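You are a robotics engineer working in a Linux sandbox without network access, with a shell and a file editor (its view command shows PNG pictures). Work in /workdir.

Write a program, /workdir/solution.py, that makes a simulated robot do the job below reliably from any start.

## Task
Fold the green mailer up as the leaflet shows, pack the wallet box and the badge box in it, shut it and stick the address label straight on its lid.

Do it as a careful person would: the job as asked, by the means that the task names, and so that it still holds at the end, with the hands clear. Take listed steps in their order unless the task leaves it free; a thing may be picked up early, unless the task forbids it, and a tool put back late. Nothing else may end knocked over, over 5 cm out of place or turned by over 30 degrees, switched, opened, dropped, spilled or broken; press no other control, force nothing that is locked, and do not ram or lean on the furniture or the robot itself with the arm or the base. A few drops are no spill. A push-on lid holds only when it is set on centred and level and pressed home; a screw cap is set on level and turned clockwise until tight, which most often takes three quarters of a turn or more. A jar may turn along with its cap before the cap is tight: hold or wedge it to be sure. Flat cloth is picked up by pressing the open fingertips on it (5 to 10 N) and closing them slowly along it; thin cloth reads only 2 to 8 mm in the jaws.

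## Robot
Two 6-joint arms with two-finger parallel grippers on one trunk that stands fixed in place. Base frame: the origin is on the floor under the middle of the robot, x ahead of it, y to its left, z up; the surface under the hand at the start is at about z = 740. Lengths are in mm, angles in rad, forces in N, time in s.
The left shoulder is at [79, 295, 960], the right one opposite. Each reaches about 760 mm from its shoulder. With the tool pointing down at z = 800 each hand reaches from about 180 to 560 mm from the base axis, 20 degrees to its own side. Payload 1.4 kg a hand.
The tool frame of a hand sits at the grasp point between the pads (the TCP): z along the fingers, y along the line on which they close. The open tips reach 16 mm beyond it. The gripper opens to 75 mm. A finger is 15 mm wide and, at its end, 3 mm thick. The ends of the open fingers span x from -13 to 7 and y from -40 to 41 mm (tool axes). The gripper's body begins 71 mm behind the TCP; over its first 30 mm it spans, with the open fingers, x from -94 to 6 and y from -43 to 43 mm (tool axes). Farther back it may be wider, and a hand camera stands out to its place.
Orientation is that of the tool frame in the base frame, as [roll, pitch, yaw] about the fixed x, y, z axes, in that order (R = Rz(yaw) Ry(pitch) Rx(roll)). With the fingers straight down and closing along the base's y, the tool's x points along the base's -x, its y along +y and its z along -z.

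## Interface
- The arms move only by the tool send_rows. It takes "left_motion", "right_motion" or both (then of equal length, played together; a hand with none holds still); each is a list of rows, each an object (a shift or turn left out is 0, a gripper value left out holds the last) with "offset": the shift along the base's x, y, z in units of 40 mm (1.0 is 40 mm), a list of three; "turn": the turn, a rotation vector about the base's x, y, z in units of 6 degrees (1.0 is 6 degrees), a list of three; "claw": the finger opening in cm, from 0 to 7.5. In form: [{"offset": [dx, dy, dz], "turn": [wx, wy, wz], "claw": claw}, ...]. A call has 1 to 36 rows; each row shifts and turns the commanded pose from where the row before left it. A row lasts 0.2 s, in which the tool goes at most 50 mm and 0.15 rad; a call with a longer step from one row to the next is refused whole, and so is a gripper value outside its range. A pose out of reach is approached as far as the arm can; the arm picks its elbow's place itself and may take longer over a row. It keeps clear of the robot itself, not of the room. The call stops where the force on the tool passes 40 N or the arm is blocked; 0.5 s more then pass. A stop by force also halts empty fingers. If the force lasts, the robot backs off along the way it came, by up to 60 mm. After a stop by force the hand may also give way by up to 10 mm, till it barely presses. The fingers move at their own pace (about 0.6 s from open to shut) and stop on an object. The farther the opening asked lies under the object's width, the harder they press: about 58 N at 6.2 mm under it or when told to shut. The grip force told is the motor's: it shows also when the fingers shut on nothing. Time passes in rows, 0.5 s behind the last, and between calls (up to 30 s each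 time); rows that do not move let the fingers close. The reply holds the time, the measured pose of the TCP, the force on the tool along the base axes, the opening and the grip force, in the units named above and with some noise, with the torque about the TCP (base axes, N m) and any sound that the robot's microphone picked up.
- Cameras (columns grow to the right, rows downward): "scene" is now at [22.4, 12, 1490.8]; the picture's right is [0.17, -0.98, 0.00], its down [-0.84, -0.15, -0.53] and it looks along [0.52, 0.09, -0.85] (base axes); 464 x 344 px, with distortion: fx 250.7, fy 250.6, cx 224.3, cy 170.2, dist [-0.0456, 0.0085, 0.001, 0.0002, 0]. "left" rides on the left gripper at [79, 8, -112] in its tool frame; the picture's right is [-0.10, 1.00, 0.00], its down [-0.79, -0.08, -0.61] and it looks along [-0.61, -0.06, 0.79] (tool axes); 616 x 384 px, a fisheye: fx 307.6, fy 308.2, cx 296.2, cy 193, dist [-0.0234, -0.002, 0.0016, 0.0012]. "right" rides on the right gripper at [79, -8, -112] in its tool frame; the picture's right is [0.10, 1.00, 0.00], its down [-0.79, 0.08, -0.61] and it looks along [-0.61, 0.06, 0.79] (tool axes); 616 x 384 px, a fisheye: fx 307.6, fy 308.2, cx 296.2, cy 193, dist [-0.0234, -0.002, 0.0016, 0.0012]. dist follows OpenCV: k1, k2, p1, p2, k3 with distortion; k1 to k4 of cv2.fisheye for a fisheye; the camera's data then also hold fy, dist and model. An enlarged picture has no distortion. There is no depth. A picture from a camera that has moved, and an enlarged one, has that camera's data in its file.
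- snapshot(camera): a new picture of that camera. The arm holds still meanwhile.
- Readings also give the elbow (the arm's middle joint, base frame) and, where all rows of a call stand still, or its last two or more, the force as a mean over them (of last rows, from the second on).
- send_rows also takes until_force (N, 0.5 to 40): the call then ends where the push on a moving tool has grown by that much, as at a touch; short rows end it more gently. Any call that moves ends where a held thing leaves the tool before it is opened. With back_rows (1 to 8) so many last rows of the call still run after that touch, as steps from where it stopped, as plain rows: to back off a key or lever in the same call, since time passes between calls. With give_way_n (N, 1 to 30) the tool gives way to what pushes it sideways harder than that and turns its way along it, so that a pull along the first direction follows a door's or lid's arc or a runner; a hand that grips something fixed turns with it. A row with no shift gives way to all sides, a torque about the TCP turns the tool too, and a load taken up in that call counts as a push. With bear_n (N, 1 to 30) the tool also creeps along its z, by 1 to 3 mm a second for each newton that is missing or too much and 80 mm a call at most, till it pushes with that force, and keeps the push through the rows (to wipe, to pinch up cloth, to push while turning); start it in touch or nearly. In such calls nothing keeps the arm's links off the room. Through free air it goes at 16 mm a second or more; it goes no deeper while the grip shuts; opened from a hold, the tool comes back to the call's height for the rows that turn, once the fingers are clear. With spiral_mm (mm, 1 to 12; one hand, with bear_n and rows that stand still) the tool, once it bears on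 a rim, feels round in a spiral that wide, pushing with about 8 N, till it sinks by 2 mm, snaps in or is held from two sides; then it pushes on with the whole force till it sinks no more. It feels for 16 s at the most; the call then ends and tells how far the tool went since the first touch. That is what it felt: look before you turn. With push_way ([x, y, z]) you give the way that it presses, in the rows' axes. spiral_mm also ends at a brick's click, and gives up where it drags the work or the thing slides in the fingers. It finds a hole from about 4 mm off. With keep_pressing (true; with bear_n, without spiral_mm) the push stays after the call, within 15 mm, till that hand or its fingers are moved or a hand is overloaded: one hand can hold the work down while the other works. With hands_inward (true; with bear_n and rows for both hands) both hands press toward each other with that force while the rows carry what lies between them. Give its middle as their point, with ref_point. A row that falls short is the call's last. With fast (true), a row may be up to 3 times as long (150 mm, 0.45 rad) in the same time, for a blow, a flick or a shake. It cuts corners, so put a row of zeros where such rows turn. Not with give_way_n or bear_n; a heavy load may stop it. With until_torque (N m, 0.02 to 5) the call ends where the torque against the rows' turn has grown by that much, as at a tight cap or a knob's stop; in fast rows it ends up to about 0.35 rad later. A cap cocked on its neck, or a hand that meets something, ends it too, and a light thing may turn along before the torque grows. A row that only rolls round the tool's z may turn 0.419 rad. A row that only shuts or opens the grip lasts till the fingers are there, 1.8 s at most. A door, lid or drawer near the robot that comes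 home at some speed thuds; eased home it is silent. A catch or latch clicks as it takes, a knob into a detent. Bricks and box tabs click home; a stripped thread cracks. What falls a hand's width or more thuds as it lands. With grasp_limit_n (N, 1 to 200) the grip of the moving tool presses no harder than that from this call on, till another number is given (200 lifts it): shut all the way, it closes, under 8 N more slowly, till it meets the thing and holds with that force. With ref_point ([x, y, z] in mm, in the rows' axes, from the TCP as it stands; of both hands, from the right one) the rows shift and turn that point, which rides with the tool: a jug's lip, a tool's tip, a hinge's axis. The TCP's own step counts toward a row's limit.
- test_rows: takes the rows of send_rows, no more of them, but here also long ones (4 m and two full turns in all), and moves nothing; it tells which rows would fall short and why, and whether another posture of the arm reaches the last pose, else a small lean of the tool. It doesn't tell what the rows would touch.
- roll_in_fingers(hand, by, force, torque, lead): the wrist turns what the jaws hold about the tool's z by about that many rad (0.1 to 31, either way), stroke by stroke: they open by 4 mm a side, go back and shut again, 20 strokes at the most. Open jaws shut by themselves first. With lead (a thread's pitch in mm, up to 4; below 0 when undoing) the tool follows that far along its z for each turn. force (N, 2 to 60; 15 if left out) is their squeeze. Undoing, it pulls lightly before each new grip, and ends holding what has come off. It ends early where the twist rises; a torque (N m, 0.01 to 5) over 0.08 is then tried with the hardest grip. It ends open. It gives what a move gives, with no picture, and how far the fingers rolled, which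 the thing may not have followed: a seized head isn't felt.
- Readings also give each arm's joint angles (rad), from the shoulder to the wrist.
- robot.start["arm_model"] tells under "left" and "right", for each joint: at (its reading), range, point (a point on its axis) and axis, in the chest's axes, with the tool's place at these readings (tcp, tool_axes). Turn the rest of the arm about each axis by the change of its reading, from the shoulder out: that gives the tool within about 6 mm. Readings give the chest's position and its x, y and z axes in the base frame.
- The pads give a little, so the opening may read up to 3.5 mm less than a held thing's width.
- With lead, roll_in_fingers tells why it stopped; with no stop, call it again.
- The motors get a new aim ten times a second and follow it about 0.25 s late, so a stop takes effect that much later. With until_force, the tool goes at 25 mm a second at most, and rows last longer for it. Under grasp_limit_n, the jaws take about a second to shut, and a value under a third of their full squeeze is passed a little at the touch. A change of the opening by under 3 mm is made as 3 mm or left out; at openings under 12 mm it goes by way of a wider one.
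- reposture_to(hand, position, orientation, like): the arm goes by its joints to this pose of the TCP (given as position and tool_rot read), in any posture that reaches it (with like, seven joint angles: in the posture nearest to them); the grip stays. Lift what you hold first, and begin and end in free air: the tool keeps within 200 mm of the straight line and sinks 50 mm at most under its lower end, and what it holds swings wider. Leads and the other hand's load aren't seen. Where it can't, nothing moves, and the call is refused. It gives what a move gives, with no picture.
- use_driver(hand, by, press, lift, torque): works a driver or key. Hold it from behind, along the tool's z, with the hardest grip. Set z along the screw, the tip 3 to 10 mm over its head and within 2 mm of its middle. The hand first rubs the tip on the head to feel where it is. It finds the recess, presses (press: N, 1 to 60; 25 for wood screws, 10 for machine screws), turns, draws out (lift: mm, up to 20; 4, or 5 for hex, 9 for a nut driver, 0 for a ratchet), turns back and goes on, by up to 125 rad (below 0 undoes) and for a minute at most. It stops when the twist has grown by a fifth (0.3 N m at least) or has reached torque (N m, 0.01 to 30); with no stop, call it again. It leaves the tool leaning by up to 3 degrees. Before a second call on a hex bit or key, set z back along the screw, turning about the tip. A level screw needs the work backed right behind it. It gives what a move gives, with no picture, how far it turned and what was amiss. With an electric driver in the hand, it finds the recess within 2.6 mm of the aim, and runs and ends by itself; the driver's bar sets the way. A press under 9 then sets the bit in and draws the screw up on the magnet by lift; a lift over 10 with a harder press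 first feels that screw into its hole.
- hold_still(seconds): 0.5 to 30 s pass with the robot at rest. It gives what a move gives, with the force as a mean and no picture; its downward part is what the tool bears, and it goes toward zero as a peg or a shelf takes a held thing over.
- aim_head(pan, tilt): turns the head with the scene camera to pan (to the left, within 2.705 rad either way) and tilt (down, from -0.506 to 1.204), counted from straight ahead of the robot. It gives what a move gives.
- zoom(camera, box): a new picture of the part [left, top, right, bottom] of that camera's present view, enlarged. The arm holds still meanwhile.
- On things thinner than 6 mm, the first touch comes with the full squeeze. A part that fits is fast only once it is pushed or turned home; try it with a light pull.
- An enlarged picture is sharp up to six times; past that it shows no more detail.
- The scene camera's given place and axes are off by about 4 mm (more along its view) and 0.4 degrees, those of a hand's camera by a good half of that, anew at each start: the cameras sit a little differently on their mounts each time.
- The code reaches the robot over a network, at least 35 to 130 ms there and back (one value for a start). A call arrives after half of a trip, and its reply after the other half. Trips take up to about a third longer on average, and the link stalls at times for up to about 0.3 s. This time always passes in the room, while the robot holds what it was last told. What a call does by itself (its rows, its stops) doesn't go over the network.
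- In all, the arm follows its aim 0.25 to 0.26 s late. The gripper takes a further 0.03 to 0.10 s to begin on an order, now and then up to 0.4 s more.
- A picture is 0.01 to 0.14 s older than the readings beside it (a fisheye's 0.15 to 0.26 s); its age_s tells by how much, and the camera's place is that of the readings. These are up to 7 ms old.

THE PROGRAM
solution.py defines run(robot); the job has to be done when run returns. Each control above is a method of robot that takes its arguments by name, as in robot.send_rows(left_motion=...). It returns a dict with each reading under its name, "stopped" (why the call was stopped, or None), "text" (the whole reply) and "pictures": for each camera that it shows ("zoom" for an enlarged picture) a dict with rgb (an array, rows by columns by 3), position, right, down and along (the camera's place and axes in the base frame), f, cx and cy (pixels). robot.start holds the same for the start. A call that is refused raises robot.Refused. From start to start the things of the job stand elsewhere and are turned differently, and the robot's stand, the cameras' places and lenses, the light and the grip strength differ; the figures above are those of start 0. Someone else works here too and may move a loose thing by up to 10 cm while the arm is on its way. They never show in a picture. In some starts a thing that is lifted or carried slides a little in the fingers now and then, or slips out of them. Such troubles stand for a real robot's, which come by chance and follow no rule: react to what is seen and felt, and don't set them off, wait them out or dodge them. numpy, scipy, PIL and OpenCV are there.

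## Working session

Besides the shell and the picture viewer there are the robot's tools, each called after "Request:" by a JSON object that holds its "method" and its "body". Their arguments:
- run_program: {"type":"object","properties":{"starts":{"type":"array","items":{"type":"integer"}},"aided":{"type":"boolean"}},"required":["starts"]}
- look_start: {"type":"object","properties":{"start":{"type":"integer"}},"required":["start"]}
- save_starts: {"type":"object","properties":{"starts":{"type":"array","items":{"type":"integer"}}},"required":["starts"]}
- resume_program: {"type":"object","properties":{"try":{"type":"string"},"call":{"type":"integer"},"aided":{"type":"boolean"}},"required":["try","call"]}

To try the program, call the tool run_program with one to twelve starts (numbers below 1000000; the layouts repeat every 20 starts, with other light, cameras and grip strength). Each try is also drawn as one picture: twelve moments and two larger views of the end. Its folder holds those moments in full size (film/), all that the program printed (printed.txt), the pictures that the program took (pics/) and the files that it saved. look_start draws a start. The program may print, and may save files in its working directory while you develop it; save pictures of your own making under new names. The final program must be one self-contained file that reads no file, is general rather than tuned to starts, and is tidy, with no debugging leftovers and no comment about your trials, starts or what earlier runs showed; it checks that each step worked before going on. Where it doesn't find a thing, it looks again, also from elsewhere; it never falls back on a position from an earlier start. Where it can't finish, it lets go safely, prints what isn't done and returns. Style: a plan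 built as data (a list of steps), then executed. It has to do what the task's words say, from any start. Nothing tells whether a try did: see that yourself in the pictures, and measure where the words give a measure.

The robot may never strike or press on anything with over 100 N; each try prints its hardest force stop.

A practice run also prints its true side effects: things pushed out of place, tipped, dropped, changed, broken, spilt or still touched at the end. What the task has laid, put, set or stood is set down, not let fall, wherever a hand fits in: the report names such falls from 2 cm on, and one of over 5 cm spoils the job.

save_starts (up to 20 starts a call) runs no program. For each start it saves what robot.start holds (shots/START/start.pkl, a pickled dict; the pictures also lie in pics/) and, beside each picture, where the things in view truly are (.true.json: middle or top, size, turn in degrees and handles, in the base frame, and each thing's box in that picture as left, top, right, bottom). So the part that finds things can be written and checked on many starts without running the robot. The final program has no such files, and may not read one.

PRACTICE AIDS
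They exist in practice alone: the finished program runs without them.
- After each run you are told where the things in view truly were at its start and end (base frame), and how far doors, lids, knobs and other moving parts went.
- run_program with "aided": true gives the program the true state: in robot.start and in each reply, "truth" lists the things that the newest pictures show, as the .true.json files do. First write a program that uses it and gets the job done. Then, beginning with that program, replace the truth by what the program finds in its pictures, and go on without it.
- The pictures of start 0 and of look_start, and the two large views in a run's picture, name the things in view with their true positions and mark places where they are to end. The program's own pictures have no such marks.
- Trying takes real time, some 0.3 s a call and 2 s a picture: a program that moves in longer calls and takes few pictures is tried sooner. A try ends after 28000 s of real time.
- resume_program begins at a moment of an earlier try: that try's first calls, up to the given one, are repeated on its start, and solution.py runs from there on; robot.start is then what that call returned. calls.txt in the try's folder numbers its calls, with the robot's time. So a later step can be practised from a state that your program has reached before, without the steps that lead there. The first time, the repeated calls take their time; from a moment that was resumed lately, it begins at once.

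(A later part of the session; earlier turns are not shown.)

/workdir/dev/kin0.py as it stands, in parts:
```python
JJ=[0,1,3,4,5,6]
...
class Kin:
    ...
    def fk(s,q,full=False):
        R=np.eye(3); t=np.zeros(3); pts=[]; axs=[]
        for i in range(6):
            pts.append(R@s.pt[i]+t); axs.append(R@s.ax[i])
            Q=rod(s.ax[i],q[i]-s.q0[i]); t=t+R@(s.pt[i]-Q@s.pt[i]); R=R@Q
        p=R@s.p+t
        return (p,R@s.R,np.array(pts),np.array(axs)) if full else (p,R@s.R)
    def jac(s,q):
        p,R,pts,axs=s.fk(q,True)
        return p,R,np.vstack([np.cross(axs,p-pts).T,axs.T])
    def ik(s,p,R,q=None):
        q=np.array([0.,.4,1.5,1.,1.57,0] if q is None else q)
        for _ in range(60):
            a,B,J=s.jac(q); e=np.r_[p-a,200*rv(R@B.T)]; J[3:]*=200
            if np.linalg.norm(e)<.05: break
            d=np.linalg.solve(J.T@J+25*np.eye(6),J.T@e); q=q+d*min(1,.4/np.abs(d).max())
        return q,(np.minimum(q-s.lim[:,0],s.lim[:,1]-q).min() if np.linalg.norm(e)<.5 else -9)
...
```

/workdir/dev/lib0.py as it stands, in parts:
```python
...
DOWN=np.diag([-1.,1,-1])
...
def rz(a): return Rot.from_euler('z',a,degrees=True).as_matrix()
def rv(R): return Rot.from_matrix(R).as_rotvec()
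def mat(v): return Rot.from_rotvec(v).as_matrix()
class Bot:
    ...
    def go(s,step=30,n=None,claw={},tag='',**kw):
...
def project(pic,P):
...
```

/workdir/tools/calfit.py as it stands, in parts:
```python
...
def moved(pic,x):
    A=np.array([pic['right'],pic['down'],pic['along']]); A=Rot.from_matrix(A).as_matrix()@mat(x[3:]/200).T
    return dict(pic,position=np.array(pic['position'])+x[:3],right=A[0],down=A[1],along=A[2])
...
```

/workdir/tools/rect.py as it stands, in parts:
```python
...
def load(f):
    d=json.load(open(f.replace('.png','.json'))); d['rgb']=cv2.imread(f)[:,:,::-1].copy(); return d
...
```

```bash
cd /workdir; cat > tools/calmodel.py <<'E'
import sys; sys.path.insert(0,'/workdir/tools')
from calfit import *
from scipy.optimize import least_squares
D=pickle.load(open(sys.argv[1]+'/cal2.pkl','rb')); m=D['m']; c=np.array(m['centre'])
K={h:Kin(D['start'],h) for h in('left','right')}
def grav(k,q):
    p,R,pts,axs=k.fk(q,True)
    coms=[(1,(pts[1]+pts[2])/2,1.3),(2,(pts[2]+pts[3])/2,1.0),(3,(pts[3]+pts[4])/2,.45),(4,pts[5],.4),(5,p+R@[-35,0,-95],.7)]
    return np.array([sum(np.dot(axs[j],np.cross(cm-pts[j],[0,0,-9.81*ms]))/1000 for i,cm,ms in coms if i>=j) for j in range(6)])
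prev={}
for d in D['data']:
    h=d['h']; k=K[h]; d['q']=np.array(d['last'][h+'_joint angles'])[JJ]
    p,R=k.fk(d['q']); pr=np.array(d['last'][h+'_position']); Rr=Rot.from_euler('xyz',d['last'][h+'_tool_rot']).as_matrix()
    d['fkerr']=np.r_[p-pr,np.degrees(rv(R@Rr.T))]
    d['g']=grav(k,d['q']); d['dir']=np.sign(d['q']-prev.get(h,d['q'])); prev[h]=d['q']
    d['cp']=Rr.T@(d['pic']['position']-pr); d['cA']=np.array([d['pic']['right'],d['pic']['down'],d['pic']['along']])@Rr
    d['P']=d['fit']['P'][::8]; d['uv']=project(moved(d['pic'],d['fit']['x']),d['P']); d['pr']=pr; d['Rr']=Rr
print('fk-reading',np.abs([d['fkerr'] for d in D['data']]).max(0))
def camera(d,th,mode):
    k=K[d['h']]; dq=np.radians(th[:6]+('g' in mode)*th[12:18]*d['g']+('s' in mode)*th[18:24]*np.tanh(d['g']/.1)+('b' in mode)*th[24:30]*d['dir']+('l' in mode)*th[30:36]*(d['q']-[.3,.3,1.8,.7,1.57,0]))
    p0,R0=k.fk(d['q']); p,R=k.fk(d['q']+dq); p=d['pr']+p-p0; R=R@R0.T@d['Rr']
    if 'B' in mode:
        Q=mat(np.radians(th[39:42])); p=k.pt[0]+Q@(p-k.pt[0])+th[36:39]; R=Q@R
    A=d['cA']@mat(np.radians(th[9:12])).T@R.T
    return dict(d['pic'],position=p+R@(d['cp']+th[6:9]),right=A[0],down=A[1],along=A[2])
pri=np.r_[[4]*6,[3]*3,[.4]*3,[1]*6,[1]*6,[1]*6,[2]*6,[5]*3,[1]*3]
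for mode in sys.argv[2:]:
    def res(x,show=False):
        out=[]
        for d in D['data']:
            th=x[:42] if d['h']=='left' else x[42:84]
            P=(d['P']-c)@rz(x[86]).T+c+[x[84],x[85],0]
            out.append((project(camera(d,th,mode),P)-d['uv']).ravel()/2)
        if show: return [np.sqrt(np.mean(o**2))*2 for o in out]
        return np.concatenate(out+[x[:42]/pri,x[42:84]/pri,x[84:]/.3])
    r=least_squares(res,np.zeros(87),loss='soft_l1',max_nfev=8); e=np.array(res(r.x,True))
    print('mode',mode,'rms px',np.sqrt((e[:22]**2).mean()).round(2),np.sqrt((e[22:]**2).mean()).round(2),'max',e.max().round(2),'blank',r.x[84:])
    np.set_printoptions(precision=2)
    for th in (r.x[:42],r.x[42:84]):
        print('  off',th[:6],'cam',th[6:12],*[f'{n} {th[i:i+6]}' for n,i in (('g',12),('s',18),('b',24),('l',30),('B',36)) if n in mode])
E
python3 tools/calmodel.py runs/005_start14 o og ogs ogsb ogsbl ogsblB; python3 tools/calmodel.py runs/005_start18 o og ogs ogsb ogsblB
```

```text
fk-reading [0.7 0.8 0.8 0.1 0.2 0.2]
mode o rms px 1.42 1.51 max 3.12 blank [ -1.5 -11.5  -1.9]
  off [ 1.77  0.39  0.26 -2.57 -0.77 -0.13] cam [-0.04 -0.43 -5.34 -0.35  0.06  0.06]
  off [-2.47  0.49  0.31  2.39 -1.12 -5.29] cam [ 1.64  2.2  -2.15  0.11  0.    0.72]
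mode og rms px 1.47 2.03 max 3.39 blank [-0.22 -1.14 -0.87]
  off [ 0.52 -1.45  0.42 -2.08 -0.73 -0.22] cam [ 0.97  0.12 -0.96 -0.25 -0.08  0.08] g [-0.    0.09  0.09  0.45  1.55  0.06]
  off [-1.83  0.67  0.04  2.76 -1.44 -2.93] cam [-0.29 -0.46  0.14  0.46  0.45 -1.81] g [-0.    0.02 -0.24  0.59 -0.24  0.09]
mode ogs rms px 1.38 2.0 max 3.01 blank [-0.36 -1.04 -0.88]
  off [ 0.5  -0.9   0.58 -2.17 -0.75 -0.27] cam [ 0.98  0.16 -0.73 -0.26 -0.02  0.05] g [ 0.    0.11 -0.03  0.4   0.73  0.01] s [ 0.   -0.88  0.56  0.16  0.27  0.13]
  off [-1.8   0.46 -0.07  2.88 -1.47 -2.84] cam [-0.18 -0.42  0.07  0.43  0.35 -1.82] g [ 0.   -0.   -0.16  0.62 -0.12  0.06] s [-0.    0.45 -0.07 -0.46  0.    0.56]
mode ogsb rms px 1.14 1.56 max 2.33 blank [-0.11 -0.93 -0.75]
  off [ 0.45 -0.91  0.46 -2.1  -0.76 -0.27] cam [ 0.79  0.17 -0.5  -0.2  -0.01 -0.  ] g [0.   0.11 0.02 0.15 0.52 0.01] s [ 0.   -0.89  0.45  0.22  0.29  0.07] b [-0.14 -0.16 -0.12 -0.09 -0.12 -0.19]
  off [-1.84  0.63 -0.62  2.7  -1.51 -3.03] cam [-0.05 -0.52  0.07  0.42  0.22 -1.83] g [-0.   -0.   -0.02  0.65 -0.17  0.04] s [-0.    0.61 -0.6  -0.14  0.13  0.37] b [-0.25 -0.05  0.44  0.55 -0.09 -0.23]
mode ogsbl rms px 1.02 1.31 max 1.95 blank [-0.16 -0.61 -0.65]
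  off [ 0.38 -0.75  0.35 -2.01 -0.67 -0.25] cam [ 0.55  0.19 -0.25 -0.15  0.01 -0.08] g [-0.    0.02  0.14 -0.32  0.16  0.03] s [-0.   -0.73  0.34  0.22  0.19  0.26] b [-0.17 -0.15 -0.1  -0.06 -0.12 -0.21] l [ 0.48  0.78 -0.13 -0.7  -0.23  0.1 ]
  off [-1.59  0.86 -0.42  2.14 -1.7  -3.27] cam [-0.04 -0.66 -0.05  0.51  0.12 -1.76] g [-0.    0.   -0.14  1.25 -0.03 -0.03] s [ 0.    0.83 -0.4  -0.1   0.33 -0.26] b [-0.15 -0.02  0.41  0.52 -0.04 -0.24] l [-0.97 -0.78 -0.29  0.5  -0.08 -0.09]
mode ogsblB rms px 0.96 1.31 max 2.1 blank [-0.08 -0.65 -0.61]
  off [ 0.21 -0.67  0.29 -2.07 -0.69 -0.19] cam [ 0.52  0.18 -0.19 -0.12  0.03 -0.1 ] g [-0.    0.03  0.14 -0.3   0.18  0.03] s [-0.   -0.65  0.28  0.23  0.18  0.26] b [-0.17 -0.16 -0.12 -0.06 -0.13 -0.2 ] l [ 0.44  0.69 -0.08 -0.66 -0.25  0.09] B [-0.6   0.46 -0.24  0.02 -0.24 -0.21]
  off [-0.8   0.95 -0.34  2.22 -1.74 -3.21] cam [-0.   -0.65 -0.03  0.52  0.2  -1.72] g [-0.    0.   -0.14  1.31 -0.   -0.03] s [ 0.    0.92 -0.33 -0.24  0.38 -0.27] b [-0.15 -0.03  0.39  0.48 -0.05 -0.24] l [-0.8  -0.78 -0.32  0.47 -0.11 -0.07] B [ 0.7   0.39  0.03  0.06 -0.37 -0.78]
fk-reading [0.7 0.5 0.7 0.1 0.2 0.2]
mode o rms px 1.36 1.99 max 3.65 blank [-2.  -0.3 -1. ]
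  off [ 1.16  0.24  0.52 -1.78  0.66 -3.16] cam [-0.79  0.41 -3.31 -0.42 -0.2  -0.04]
  off [-0.9   0.26  0.69  0.44 -0.87  3.32] cam [-1.44  0.99 -2.98  0.24 -0.1  -0.05]
mode og rms px 1.17 1.89 max 3.01 blank [-4.19 -0.19 -0.98]
  off [ 1.32 -1.41  0.94 -2.05  0.74 -2.93] cam [-0.53  0.64 -1.75 -0.36 -0.19 -0.02] g [-0.    0.11  0.07  0.46  0.34  0.01]
  off [-0.77 -1.14  1.06  0.45 -0.96  3.4 ] cam [-1.13  0.69 -0.01  0.21 -0.16 -0.04] g [0.   0.07 0.04 0.43 1.02 0.26]
mode ogs rms px 1.15 1.82 max 3.27 blank [-4.49 -0.74 -0.96]
  off [ 1.39 -1.36  1.12 -2.1   0.74 -2.82] cam [-0.65  0.48 -1.54 -0.36 -0.15 -0.  ] g [ 0.    0.1   0.03  0.28  0.19 -0.01] s [ 0.   -0.08  0.07  0.14  0.07 -0.07]
  off [-0.68 -1.29  1.64  0.31 -0.86  3.37] cam [-1.1   0.36  0.02  0.2  -0.19  0.  ] g [-0.    0.08 -0.08 -0.04  0.22  0.01] s [ 0.   -0.08  0.09  0.45  0.26  0.37]
mode ogsb rms px 0.83 1.32 max 2.75 blank [-2.24 -0.35 -0.71]
  off [ 1.18 -1.17  0.88 -1.94  0.85 -2.73] cam [-0.49  0.37 -0.72 -0.33 -0.15  0.01] g [-0.    0.09  0.02  0.2  -0.41 -0.01] s [ 0.   -0.07  0.05  0.19  0.17 -0.26] b [-0.18 -0.    0.   -0.05 -0.11 -0.21]
  off [-0.98 -0.63  1.21  0.7  -1.01  3.09] cam [-0.65  0.98  0.82  0.37 -0.26 -0.03] g [ 0.    0.05 -0.17 -0.2   0.41 -0.02] s [-0.   -0.04  0.07  0.6   0.09 -0.04] b [-0.29 -0.08 -0.13 -0.27 -0.26 -0.42]
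mode ogsblB rms px 0.87 1.37 max 2.83 blank [-0.   -0.04 -0.34]
  off [ 0.47 -0.24 -0.08 -1.13  0.74 -1.47] cam [ 0.07  0.21  0.02 -0.7  -0.18  1.  ] g [-0.    0.09  0.04 -0.07  0.06  0.01] s [ 0.   -0.24 -0.08  0.21  0.1   0.12] b [-0.2  -0.    0.02 -0.02 -0.09 -0.24] l [ 0.05  0.13  0.15 -0.28 -0.05  0.14] B [-0.13  0.02 -0.09  0.07 -0.47 -0.47]
  off [-0.34  0.12  0.17  0.38 -0.97  1.66] cam [-0.14  0.23  0.04 -0.24 -0.41  1.15] g [-0.    0.02 -0.04 -0.04  0.02 -0.01] s [-0.    0.12  0.17  0.43  0.13 -0.12] b [-0.25 -0.06 -0.11 -0.23 -0.22 -0.39] l [-0.31 -0.26 -0.1   0.03  0.07 -0.18] B [ 0.13  0.03  0.02 -0.38 -0.44 -0.34]
```

```bash
cd /workdir; cat > tools/fric.py <<'E'
import sys; sys.path.insert(0,'/workdir/tools')
from calfit import *
np.set_printoptions(precision=2)
D=pickle.load(open(sys.argv[1]+'/cal2.pkl','rb'))
K={h:Kin(D['start'],h) for h in('left','right')}
pc=None
for d in D['data'][:int(sys.argv[2])]:
    h=d['h'];k=K[h]; q=np.array(d['last'][h+'_joint angles'])[JJ]
    pr=np.array(d['last'][h+'_position']); Rr=Rot.from_euler('xyz',d['last'][h+'_tool_rot']).as_matrix()
    q,_=k.ik(pr,Rr,q)
    qc,_=k.ik(*d['cmd'],q)
    if pc is not None:
        p,R=d['cmd']; t=.9; qb,_=k.ik(pc[0]+t*(p-pc[0]),mat(t*rv(R@pc[1].T))@pc[1],q)
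        print(h,'err',np.degrees(q-qc),'lastmove',np.degrees(qc-qb).round(1))
    pc=d['cmd']
E
python3 tools/fric.py runs/005_start14 30; python3 tools/fric.py runs/005_start18 14
```

```text
left err [-0.05  0.6   0.54 -0.96 -0.7  -0.06] lastmove [ 2.3  0.5 -1.3  2.   2.4  1.7]
left err [-0.3  -0.68  0.94 -0.43 -0.99 -0.55] lastmove [ 4.3  0.8 -2.7  3.1  3.4 15.1]
left err [ 0.35  0.38 -0.49 -0.21 -0.71  0.29] lastmove [-0.6 -0.4  1.2  0.3  0.6 -3.2]
left err [0.32 0.06 0.05 0.72 0.39 0.43] lastmove [-0.3  2.4 -3.9 -0.8 -1.  -2. ]
left err [ 0.71  0.08 -0.68 -0.79  0.51  0.62] lastmove [-4.8  2.3 -0.1  5.5 -1.1 -6.7]
left err [ 0.11 -0.36  0.24 -0.18  0.58  0.05] lastmove [ 1.4  0.5 -1.6  1.1 -0.7 -5.3]
left err [ 0.2   0.26 -1.05  1.58 -0.64 -0.17] lastmove [ 5.4  0.3  3.2 -5.   9.1  1.2]
left err [ 0.66 -0.32 -0.43  0.45  0.96  0.78] lastmove [ -0.9   6.1 -11.3   7.6  -0.3  -5.5]
left err [ 0.67  1.24 -0.44  0.36  1.07 -0.12] lastmove [-1.5 -1.4  2.2 -0.4 -1.   2.1]
left err [ 0.01 -0.63  0.21 -0.28  0.93  0.52] lastmove [ 1.1  2.8 -3.   1.2 -1.  -3.8]
left err [ 0.55  0.23 -0.54  1.   -0.12  0.54] lastmove [-1.1 -2.7  4.9 -5.2  0.5 -0.5]
left err [ 0.14 -1.22  1.29 -1.    0.61 -0.66] lastmove [-1.6  1.2 -1.   2.4 -3.5 13.6]
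left err [ 0.18  0.08 -0.25  0.97 -0.09  0.37] lastmove [ -0.5  -5.9   5.2  -0.9  -0.2 -11.7]
left err [-0.07 -0.71  0.84  0.75  0.62 -0.47] lastmove [ 0.1  2.9 -1.3 -1.5 -1.8  2.3]
left err [ 0.16 -0.85  1.27 -1.08 -0.75 -0.13] lastmove [ 3.3  3.8 -7.2  6.3  2.8  6. ]
left err [ 0.33 -1.47  1.52 -0.71  0.52  0.35] lastmove [-2.9  2.4 -3.8  1.6 -0.7 -9.9]
left err [ 0.47  0.26 -0.84  0.42  0.91 -0.34] lastmove [-6.4 -6.4  6.  -0.1 -4.8  2.8]
left err [-0.1  -0.96  1.01 -0.63 -0.53  0.25] lastmove [ 2.7  4.5 -6.2  4.7  3.4 -7.7]
left err [-0.22 -1.66  2.35 -1.06 -0.48 -0.53] lastmove [ 0.2  2.8 -4.7  0.7  1.8  0.4]
left err [-0.02  0.49  0.21  0.19 -0.25 -0.27] lastmove [ 0.7 -5.4  6.5 -3.7  0.7 10.9]
left err [-0.04 -1.04  0.96  1.12 -0.83  0.16] lastmove [ 1.4  2.7 -1.6 -3.4  3.5 -0.4]
right err [-0.25 -1.23  1.25 -1.3  -0.52 -0.31] lastmove [-0.4  0.3 -0.7  1.  -5.   3.5]
right err [-0.09  1.09 -0.86  1.05  0.38 -0.03] lastmove [ -1.3  -6.1   7.8  -3.3  -1.3 -16.3]
right err [-0.53 -0.22 -0.58  0.45 -0.33 -0.93] lastmove [ 1.   0.5  0.9 -3.2  0.7  6.6]
right err [-0.28  0.67 -1.02  0.2  -0.02 -1.04] lastmove [-6.6  1.3  1.7 -2.1 -4.9  0.1]
right err [-0.49 -0.65  0.69 -0.88 -0.37 -0.72] lastmove [ 2.5  0.7 -1.6  2.1  1.4  7. ]
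right err [-0.5  -0.2  -0.59  0.58 -0.53  0.26] lastmove [  2.7   0.    1.2  -1.8   2.4 -11. ]
right err [-0.6  -0.6   0.38 -0.82 -0.8  -0.35] lastmove [ 0.9  2.1 -2.6  3.2  1.4 -4.4]
right err [ 0.17  0.84 -0.53  0.77 -0.44 -0.22] lastmove [ 0.2 -2.3  4.8 -2.8  2.3 17.5]
left err [-0.34  0.52  0.6  -0.76 -0.41 -0.62] lastmove [ 2.3  0.5 -1.3  2.   2.4  1.7]
left err [ 0.04 -0.24  0.45 -0.64 -0.26 -0.23] lastmove [ 4.3  0.8 -2.7  3.2  3.4 15.1]
left err [ 0.48  1.38 -0.89 -0.61 -0.52  0.65] lastmove [-0.6 -0.4  1.2  0.3  0.6 -3.2]
left err [ 0.16 -0.58  1.03 -0.75  0.48  0.19] lastmove [-3.2  3.8 -3.2  4.6 -3.  -6.5]
left err [ 0.07 -0.75  0.79 -0.81  0.45  0.76] lastmove [ 1.4  0.5 -1.6  1.1 -0.7 -5.3]
left err [ 0.23 -0.18 -0.46  0.96 -0.44 -0.12] lastmove [ 5.4  0.3  3.2 -5.   9.1  1.2]
left err [ 0.37 -0.86  1.04 -0.7   0.78  0.33] lastmove [ -0.9   6.1 -11.2   7.6  -0.3  -5.5]
left err [ 0.64  0.79 -0.28  0.36  0.78 -0.24] lastmove [-1.5 -1.4  2.2 -0.4 -1.   2. ]
left err [-0.14 -0.99  1.06 -1.03  0.85  0.45] lastmove [ 1.1  2.8 -3.   1.2 -1.  -3.8]
left err [ 0.79  0.03 -0.63  1.22 -0.05  0.82] lastmove [-1.1 -2.7  4.9 -5.2  0.5 -0.5]
left err [ 0.82  0.33  1.   -0.89 -0.13 -0.22] lastmove [-1.2 -0.2 -1.8  4.4  0.6  3. ]
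left err [ 0.01 -0.93  1.6   0.06  0.77 -0.54] lastmove [ 0.1  2.9 -1.3 -1.5 -1.8  2.3]
left err [ 0.22 -0.69  0.32 -0.06 -0.26 -0.19] lastmove [ 3.3  3.8 -7.2  6.3  2.8  6. ]
```

```bash
cd /workdir; cat > dev/e3.py <<'E'
import sys
def run(robot):
    sys.stdout=open('log.txt','w',buffering=1)
    b=Bot(robot); h='right'; K=Kin(robot.start,h); L=[]
    def step(d,n=1,R=None,tag='',**kw):
        p,R0=b.cmd[h]; r=b.go(**{h:(p+d,R)},n=n,**kw)
        L.append(dict(tag=tag,cmd=b.cmd[h],last={k:v for k,v in b.last.items() if k not in('pictures','truth')}))
    b.go(right=([380,-200,800],DOWN),claw={h:0})
    for d in ([0,0,-1],[1,0,0],[0,1,0],[-1,0,0],[0,-1,0],[0,0,1]):
        for i in range(12): step(np.array(d)*2.,tag='free')
    step([0,0,-30],4,tag='down')
    for i in range(18): step([0,0,-3],tag='press')
    for d in ([0,1,0],[1,0,0]):
        for i in range(8): step(np.array(d)*3.,tag='side')
    for i in range(10): step([0,0,5],tag='up')
    step([0,0,40],3,tag='up')
    step([0,0,-80],16,tag='until',until_force=4)
    print(b.last['text'])
    step([0,0,0],3,tag='still')
    step([0,0,0],8,tag='bear',bear_n=10,keep_pressing=True)
    print(b.last['text'])
    b.go(left=([300,400,960],DOWN))
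    print(b.last['text'])
    step([0,0,30],3,tag='up')
    step([0,0,30],3,tag='up')
    pickle.dump(dict(L=L,start=dict(robot.start)),open('t.pkl','wb'))
    sys.stdout=sys.__stdout__
E
cat dev/lib0.py dev/kin0.py dev/e3.py > solution.py
```

```text
(no output)
```

Request:
{"method": "run_program", "body": {"starts": [14]}}

```text
start 14: the program ran to its end; ended at 106 s after 125 calls; force stops 0; side effects: none; picture: runs/006_start14/film.png
truly, at the start (base frame, mm): green mailer middle [406.0, 57.0, 741.0], turned -88.0 degrees; wallet box middle [450.0, 349.0, 749.0], turned -94.0 degrees; green mailer inside top [410.0, 58.0, 743.0], turned -88.0 degrees; badge box middle [563.0, 351.0, 748.0], turned -160.0 degrees; address label middle [511.0, -311.0, 815.0], turned -75.0 degrees; green mailer right front ear middle [331.0, -48.0, 741.0], turned to -0.0 degrees (shut 90.0, open 0.0); green mailer front wall middle [326.0, 54.0, 741.0], turned to 0.0 degrees (shut 90.0, open 0.0); green mailer right outer wall middle [410.0, -56.0, 741.0], turned to -0.0 degrees (shut 90.0, open 0.0); green mailer right wall top middle [412.0, -88.0, 741.0], turned to -0.0 degrees (shut 90.0, open 0.0); green mailer right inner wall middle [413.0, -120.0, 741.0], turned to -0.0 degrees (shut 90.0, open 0.0); green mailer right back ear middle [490.0, -42.0, 741.0], turned to 0.0 degrees (shut 90.0, open 0.0); green mailer left front ear middle [323.0, 157.0, 741.0], turned to -0.0 degrees (shut 90.0, open 0.0); green mailer back wall middle [487.0, 60.0, 741.0], turned to -0.0 degrees (shut 90.0, open 0.0); green mailer left outer wall middle [402.0, 170.0, 741.0], turned to -0.0 degrees (shut 90.0, open 0.0); green mailer left wall top middle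 [401.0, 203.0, 741.0], turned to -0.0 degrees (shut 90.0, open 0.0); green mailer right lid wing middle [570.0, -30.0, 741.0], turned to 0.0 degrees (shut 90.0, open 0.0)
truly, at the end (base frame, mm): green mailer middle [406.0, 57.0, 741.0], turned -88.0 degrees; wallet box middle [450.0, 349.0, 749.0], turned -94.0 degrees; green mailer inside top [410.0, 58.0, 743.0], turned -88.0 degrees; badge box middle [563.0, 351.0, 748.0], turned -160.0 degrees; address label middle [511.0, -311.0, 815.0], turned -75.0 degrees; green mailer right inner wall middle [413.0, -120.0, 741.0], turned to -0.0 degrees (shut 90.0, open 0.0); green mailer right wall top middle [412.0, -88.0, 741.0], turned to -0.0 degrees (shut 90.0, open 0.0); green mailer right outer wall middle [410.0, -56.0, 741.0], turned to -0.0 degrees (shut 90.0, open 0.0); green mailer right front ear middle [331.0, -48.0, 741.0], turned to -0.0 degrees (shut 90.0, open 0.0); green mailer right back ear middle [490.0, -42.0, 741.0], turned to 0.0 degrees (shut 90.0, open 0.0); label feeder middle [550.0, -301.0, 777.0], turned -75.0 degrees; green mailer right lid wing middle [570.0, -30.0, 741.0], turned to 0.0 degrees (shut 90.0, open 0.0); green mailer front wall middle [326.0, 54.0, 741.0], turned to 0.0 degrees (shut 90.0, open 0.0); green mailer back wall middle [487.0, 60.0, 741.0], turned to -0.0 degrees (shut 90.0, open 0.0); green mailer left inner wall middle [400.0, 235.0, 741.0], turned to -0.0 degrees (shut 90.0, open 0.0); green mailer lid middle [567.0, 63.0, 741.0], turned to -0.0 degrees (shut 90.0, open 0.0)
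truly, parts that move: green mailer right front ear turns from 90 (shut) to 0 (open) degrees: -0 at the start, -0 to -0 on the way, -0 at the end; green mailer front wall turns from 90 (shut) to 0 (open) degrees: 0 at the start, 0 to 0 on the way, 0 at the end; green mailer right outer wall turns from 90 (shut) to 0 (open) degrees: -0 at the start, -0 to -0 on the way, -0 at the end; green mailer right wall top turns from 90 (shut) to 0 (open) degrees: -0 at the start, -0 to -0 on the way, -0 at the end; green mailer right inner wall turns from 90 (shut) to 0 (open) degrees: -0 at the start, -0 to -0 on the way, -0 at the end; green mailer right back ear turns from 90 (shut) to 0 (open) degrees: 0 at the start, 0 to 0 on the way, 0 at the end; green mailer left front ear turns from 90 (shut) to 0 (open) degrees: -0 at the start, -0 to -0 on the way, -0 at the end; green mailer back wall turns from 90 (shut) to 0 (open) degrees: -0 at the start, -0 to -0 on the way, -0 at the end
```

```bash
cd /workdir; cat > tools/t3.py <<'E'
import sys; sys.path.insert(0,'/workdir/tools')
from calfit import *
np.set_printoptions(precision=1)
D=pickle.load(open(sys.argv[1]+'/t.pkl','rb')); h='right'; k=Kin(D['start'],h)
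for i,d in enumerate(D['L']):
    q=np.array(d['last'][h+'_joint angles'])[JJ]
    pr=np.array(d['last'][h+'_position']); Rr=Rot.from_euler('xyz',d['last'][h+'_tool_rot']).as_matrix()
    q,_=k.ik(pr,Rr,q); qc,_=k.ik(*d['cmd'],q)
    F=np.array(d['last'][h+'_contact_force']); T=np.array(d['last'][h+'_torque'])
    tau=k.jac(q)[2].T@np.r_[F/1000,T]
    if d['tag']!='free' and i%2 or i%3==2 and d['tag']=='free' or i>115: print(d['tag'],d['cmd'][0].round(0).astype(int),'e',pr-d['cmd'][0],'dq',np.degrees(q-qc),'F',F,*(('tau',tau[:5]) if d['tag']!='free' else ()))
E
python3 tools/t3.py runs/006_start14; grep -v "^ right p\|^ left p\|left_\|chest\|elbow\|joint" runs/006_start14/log.txt
```

```text
free [ 380 -200  794] e [-3.9 -0.3  2.8] dq [ 0.2 -0.9  0.7  0.4  0.3  0.4] F [-0.7  0.   0.8]
free [ 380 -200  788] e [-1.6 -0.4  4.9] dq [ 0.1 -1.   0.4  0.5  0.4  0.4] F [-1.5  0.1  0.5]
free [ 380 -200  782] e [ 0.1 -0.1  4.8] dq [ 0.1 -0.9  0.1  0.4  0.3  0.3] F [-1.1  0.5  1.5]
free [ 380 -200  776] e [2.4 0.  5. ] dq [ 0.  -0.8 -0.1  0.2  0.3  0.2] F [ 1.9  0.1 -0.1]
free [ 386 -200  776] e [-1.8  0.2  2.2] dq [ 0.2 -0.9  0.8 -0.3  0.3  0.4] F [-1.1  0.2  0.6]
free [ 392 -200  776] e [0.6 0.8 1.6] dq [ 0.2 -0.8  0.9 -1.   0.3  0.4] F [-0.2 -0.9  0.5]
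free [ 398 -200  776] e [1.7 0.6 2.4] dq [ 0.1 -0.9  0.8 -0.9  0.3  0.3] F [-1.6  0.2  0. ]
free [ 404 -200  776] e [1.  1.6 3. ] dq [ 0.3 -1.1  0.9 -1.   0.4  0.5] F [-2.  -0.1  0.7]
free [ 404 -194  776] e [ 1.9 -2.1  2.3] dq [-0.2 -1.   1.  -1.2  0.3 -0.3] F [-0.9  0.3  0.9]
free [ 404 -188  776] e [ 2.2 -2.9  2.1] dq [-0.4 -0.9  0.9 -1.   0.3 -0.4] F [-1.  -1.1  0.4]
free [ 404 -182  776] e [ 2.8 -2.3  2.6] dq [-0.3 -0.9  0.7 -0.9  0.3 -0.3] F [-0.8 -1.5 -1. ]
free [ 404 -176  776] e [ 3.3 -2.   3.8] dq [-0.3 -1.   0.5 -0.7  0.3 -0.2] F [-1.6 -0.7 -0.2]
free [ 398 -176  776] e [ 3.1 -2.1  0.5] dq [-0.3  0.1 -0.4 -0.   0.3 -0.3] F [ 0.4  0.1 -1.1]
free [ 392 -176  776] e [-0.9 -3.5 -4.1] dq [-0.3  1.1 -0.6  0.6  0.3 -0.3] F [0.1 0.4 0.8]
free [ 386 -176  776] e [-1.5 -4.4 -4.9] dq [-0.4  1.1 -0.4  0.5  0.3 -0.4] F [ 1.8  0.4 -1.1]
free [ 380 -176  776] e [-2.3 -4.6 -4.5] dq [-0.4  1.1 -0.4  0.7  0.3 -0.5] F [ 1.6 -0.6 -1. ]
free [ 380 -182  776] e [-4.3 -1.4 -4.2] dq [0.1 0.8 0.  0.4 0.3 0.3] F [ 2.2  0.5 -0.7]
free [ 380 -188  776] e [-2.7 -0.7 -4.3] dq [ 0.1  1.1 -0.5  0.6  0.3  0.2] F [0.8 0.5 0.1]
free [ 380 -194  776] e [-3.6  0.  -4.9] dq [ 0.3  1.2 -0.4  0.6  0.3  0.4] F [ 2.5  0.9 -1.3]
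free [ 380 -200  776] e [-3.9  0.2 -4.7] dq [ 0.3  1.  -0.2  0.4  0.3  0.4] F [ 1.4  0.8 -0.2]
free [ 380 -200  782] e [-2.3 -0.4 -7.1] dq [ 0.2  1.1  0.2 -0.6  0.3  0.3] F [ 1.1  0.6 -0.6]
free [ 380 -200  788] e [-1.8 -0.1 -6.6] dq [ 0.2  0.9  0.4 -0.9  0.3  0.3] F [ 0.8  0.  -1. ]
free [ 380 -200  794] e [-3.3 -1.4 -8.3] dq [ 0.   1.1  0.6 -0.9  0.3  0.1] F [ 1.   1.  -1.2]
free [ 380 -200  800] e [-3.4 -1.5 -7.7] dq [ 0.   1.   0.5 -0.6  0.3  0.1] F [-0.7  0.7 -1.1]
press [ 380 -200  767] e [3.5 1.2 4. ] dq [ 0.2 -0.4 -0.5  0.3  0.3  0.3] F [0.4 0.1 0.8] tau [-0.  -0.3 -0.2 -0.   0. ]
press [ 380 -200  761] e [3.2 0.6 5.3] dq [ 0.1 -0.7 -0.4  0.5  0.3  0.2] F [1.  0.6 1.3] tau [ 0.1 -0.6 -0.6 -0.2 -0.1]
press [ 380 -200  755] e [1.7 0.2 5.3] dq [ 0.1 -0.9 -0.1  0.5  0.4  0.2] F [-0.8 -0.2  0.5] tau [-0.   0.   0.3  0.2 -0. ]
press [ 380 -200  749] e [2.6 0.2 5.8] dq [ 0.  -0.9 -0.3  0.6  0.2  0.1] F [ 0.2 -0.5  4.5] tau [-0.2 -1.5 -0.7  0.1  0. ]
press [ 380 -200  743] e [ 2.6  0.3 11.4] dq [ 0.  -1.7 -0.4  1.6  0.2  0.1] F [-2.5  0.3  6. ] tau [ 0.3 -1.5  0.   0.7 -0.2]
press [ 380 -200  737] e [ 2.2  0.7 17.1] dq [ 0.1 -2.6 -0.4  2.5  0.2  0.2] F [-1.4 -0.3  9. ] tau [ 0.  -2.6 -0.8  0.6 -0.1]
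press [ 380 -200  731] e [ 1.9  0.8 22.6] dq [ 0.1 -3.5 -0.4  3.4  0.2  0.2] F [-1.7 -0.5 13.2] tau [ 0.1 -3.9 -1.3  0.9 -0.1]
press [ 380 -200  725] e [ 1.8  1.2 28.1] dq [ 0.2 -4.2 -0.7  4.6  0.3  0.3] F [-2.8 -1.6 16.6] tau [-0.2 -4.7 -1.3  1.3  0. ]
press [ 380 -200  719] e [ 2.4  0.6 33.6] dq [ 0.1 -4.8 -1.1  5.8  0.2  0.2] F [-2.9 -1.4 19.3] tau [-0.2 -5.5 -1.6  1.5 -0.1]
side [ 380 -197  716] e [ 2.2 -0.8 36.6] dq [-0.1 -5.2 -1.3  6.7  0.3 -0.2] F [-1.1 -1.5 20. ] tau [-0.3 -6.2 -2.4  1.1  0.1]
side [ 380 -191  716] e [ 1.9 -6.  36.3] dq [-0.8 -5.1 -1.3  6.9  0.2 -0.9] F [-1.3 -3.1 19.9] tau [-0.9 -6.  -2.1  1.3  0.3]
side [ 380 -185  716] e [  1.9 -11.2  36.1] dq [-1.2 -5.  -1.2  7.1  1.2 -1.2] F [-1.8 -3.6 20.8] tau [-1.  -6.1 -1.9  1.5  0.3]
side [ 380 -179  716] e [  1.8 -16.   36.2] dq [-1.3 -5.  -1.2  7.5  2.5 -1.2] F [-0.9 -4.1 19.8] tau [-1.2 -6.  -2.1  1.3  0.6]
side [ 383 -176  716] e [ -0.9 -18.6  36.2] dq [-1.2 -5.  -1.   7.9  3.2 -1.2] F [-0.8 -5.1 19.4] tau [-1.6 -5.8 -1.9  1.5  0.7]
side [ 389 -176  716] e [ -6.5 -18.8  36.1] dq [-1.  -4.9 -0.7  8.6  3.1 -1. ] F [-2.4 -4.1 19.6] tau [-1.1 -5.6 -1.4  1.9  0.5]
side [ 395 -176  716] e [-12.  -19.1  36.1] dq [-0.8 -4.7 -0.5  9.4  3.2 -0.8] F [-2.7 -4.  18.6] tau [-1.  -5.2 -1.1  1.9  0.5]
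side [ 401 -176  716] e [-17.5 -19.3  35.9] dq [-0.6 -4.3 -0.6 10.5  3.1 -0.5] F [-2.5 -2.7 18.4] tau [-0.7 -5.3 -1.2  1.9  0.3]
up [ 404 -176  721] e [-20.3 -18.9  31.4] dq [-0.4 -3.7 -0.4 10.1  3.1 -0.4] F [-3.  -3.2 15.4] tau [-0.7 -4.2 -0.6  1.9  0.4]
up [ 404 -176  731] e [-20.2 -19.1  22.2] dq [-0.5 -2.3 -0.4  8.8  3.1 -0.4] F [-3.2 -1.9 10.7] tau [-0.3 -2.7  0.   1.6  0.2]
up [ 404 -176  741] e [-20.  -19.2  13. ] dq [-0.5 -1.  -0.3  7.4  3.1 -0.4] F [-0.1 -1.4  7.7] tau [-0.5 -2.4 -0.8  0.6  0.3]
up [ 404 -176  751] e [-19.9 -19.2   3.7] dq [-0.5  0.1  0.1  5.6  3.1 -0.4] F [ 0.3 -2.   4.9] tau [-0.7 -1.5 -0.5  0.4  0.4]
up [ 404 -176  761] e [-16.2 -12.7  -4.8] dq [-0.4  1.1  0.4  3.1  1.5 -0.4] F [ 0.3 -0.1 -0.8] tau [-0.1  0.2 -0.  -0.1  0. ]
up [ 404 -176  766] e [-9.6 -8.9 -6.4] dq [-0.4  0.9  0.7  1.   1.  -0.3] F [ 0.8  0.4 -0.3] tau [ 0.  -0.  -0.2 -0.2  0. ]
up [ 404 -176  806] e [-2.7 -6.6 -8.8] dq [-0.4  0.9  0.9 -0.8  0.9 -0.4] F [ 1.5 -0.3 -0.7] tau [-0.3 -0.  -0.4 -0.4  0.2]
until [ 404 -176  726] e [ 3.  -4.5 30. ] dq [-0.3 -4.2 -0.5  4.4  1.1 -0.2] F [-0.3 -0.5  0. ] tau [-0.1  0.1  0.2  0.1  0.1]
still [ 404 -176  726] e [ 3.1 -4.5 29.9] dq [-0.3 -4.2 -0.6  4.4  1.1 -0.2] F [ 1.  -0.5  0.9] tau [-0.3 -0.5 -0.5 -0.2  0.1]
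bear [ 404 -176  726] e [ 3.5 -4.2 28. ] dq [-0.3 -4.  -0.5  4.   1.1 -0.2] F [-2.  -0.9  8.4] tau [-0.1 -2.5 -0.6  0.8 -0. ]
up [ 404 -176  756] e [ 2.4 -4.9  1. ] dq [-0.4 -0.2  0.  -0.   1.  -0.2] F [ 0.2  0.  -1.7] tau [-0.   0.5  0.1 -0.2  0. ]
up [ 404 -176  786] e [ 0.9 -6.  -2.3] dq [-0.4  0.5 -0.2  0.2  1.  -0.2] F [ 0.1  0.1 -0.1] tau [ 0. -0. -0. -0.  0.]
clock: 98.7
right_position: [407.0, -180.5, 756.0]
right_tool_rot: [-3.126, 0.012, 3.14]
right_contact_force: [-0.3, -0.5, 0.0]
right_torque: [-0.01, -0.01, 0.01]
right_width: 0.0
right_finger_force: 42.5
head pan, tilt: [0.014, 1.201]
stopped in row 13 (right hand): the force on the tool changed by as much as was asked; the commanded pose now lies on the row's line, as far along as the tool got
clock: 102.1
right_position: [407.5, -180.2, 754.0]
right_tool_rot: [-3.126, 0.014, 3.14]
right_contact_force: [-2.0, -0.9, 8.4]
right_mean force: [-1.03, -0.71, 6.25]
right_still pressing with: 10
right_torque: [0.0, -0.06, -0.02]
right_width: 0.0
right_finger_force: 42.2
head pan, tilt: [0.014, 1.201]
clock: 103.7
right_position: [407.4, -179.7, 754.1]
right_tool_rot: [-3.126, 0.012, 3.14]
right_contact_force: [-2.4, 0.1, 7.6]
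right_still pressing with: 10
right_torque: [0.0, -0.05, -0.01]
right_width: 0.0
right_finger_force: 41.9
head pan, tilt: [0.014, 1.201]
```

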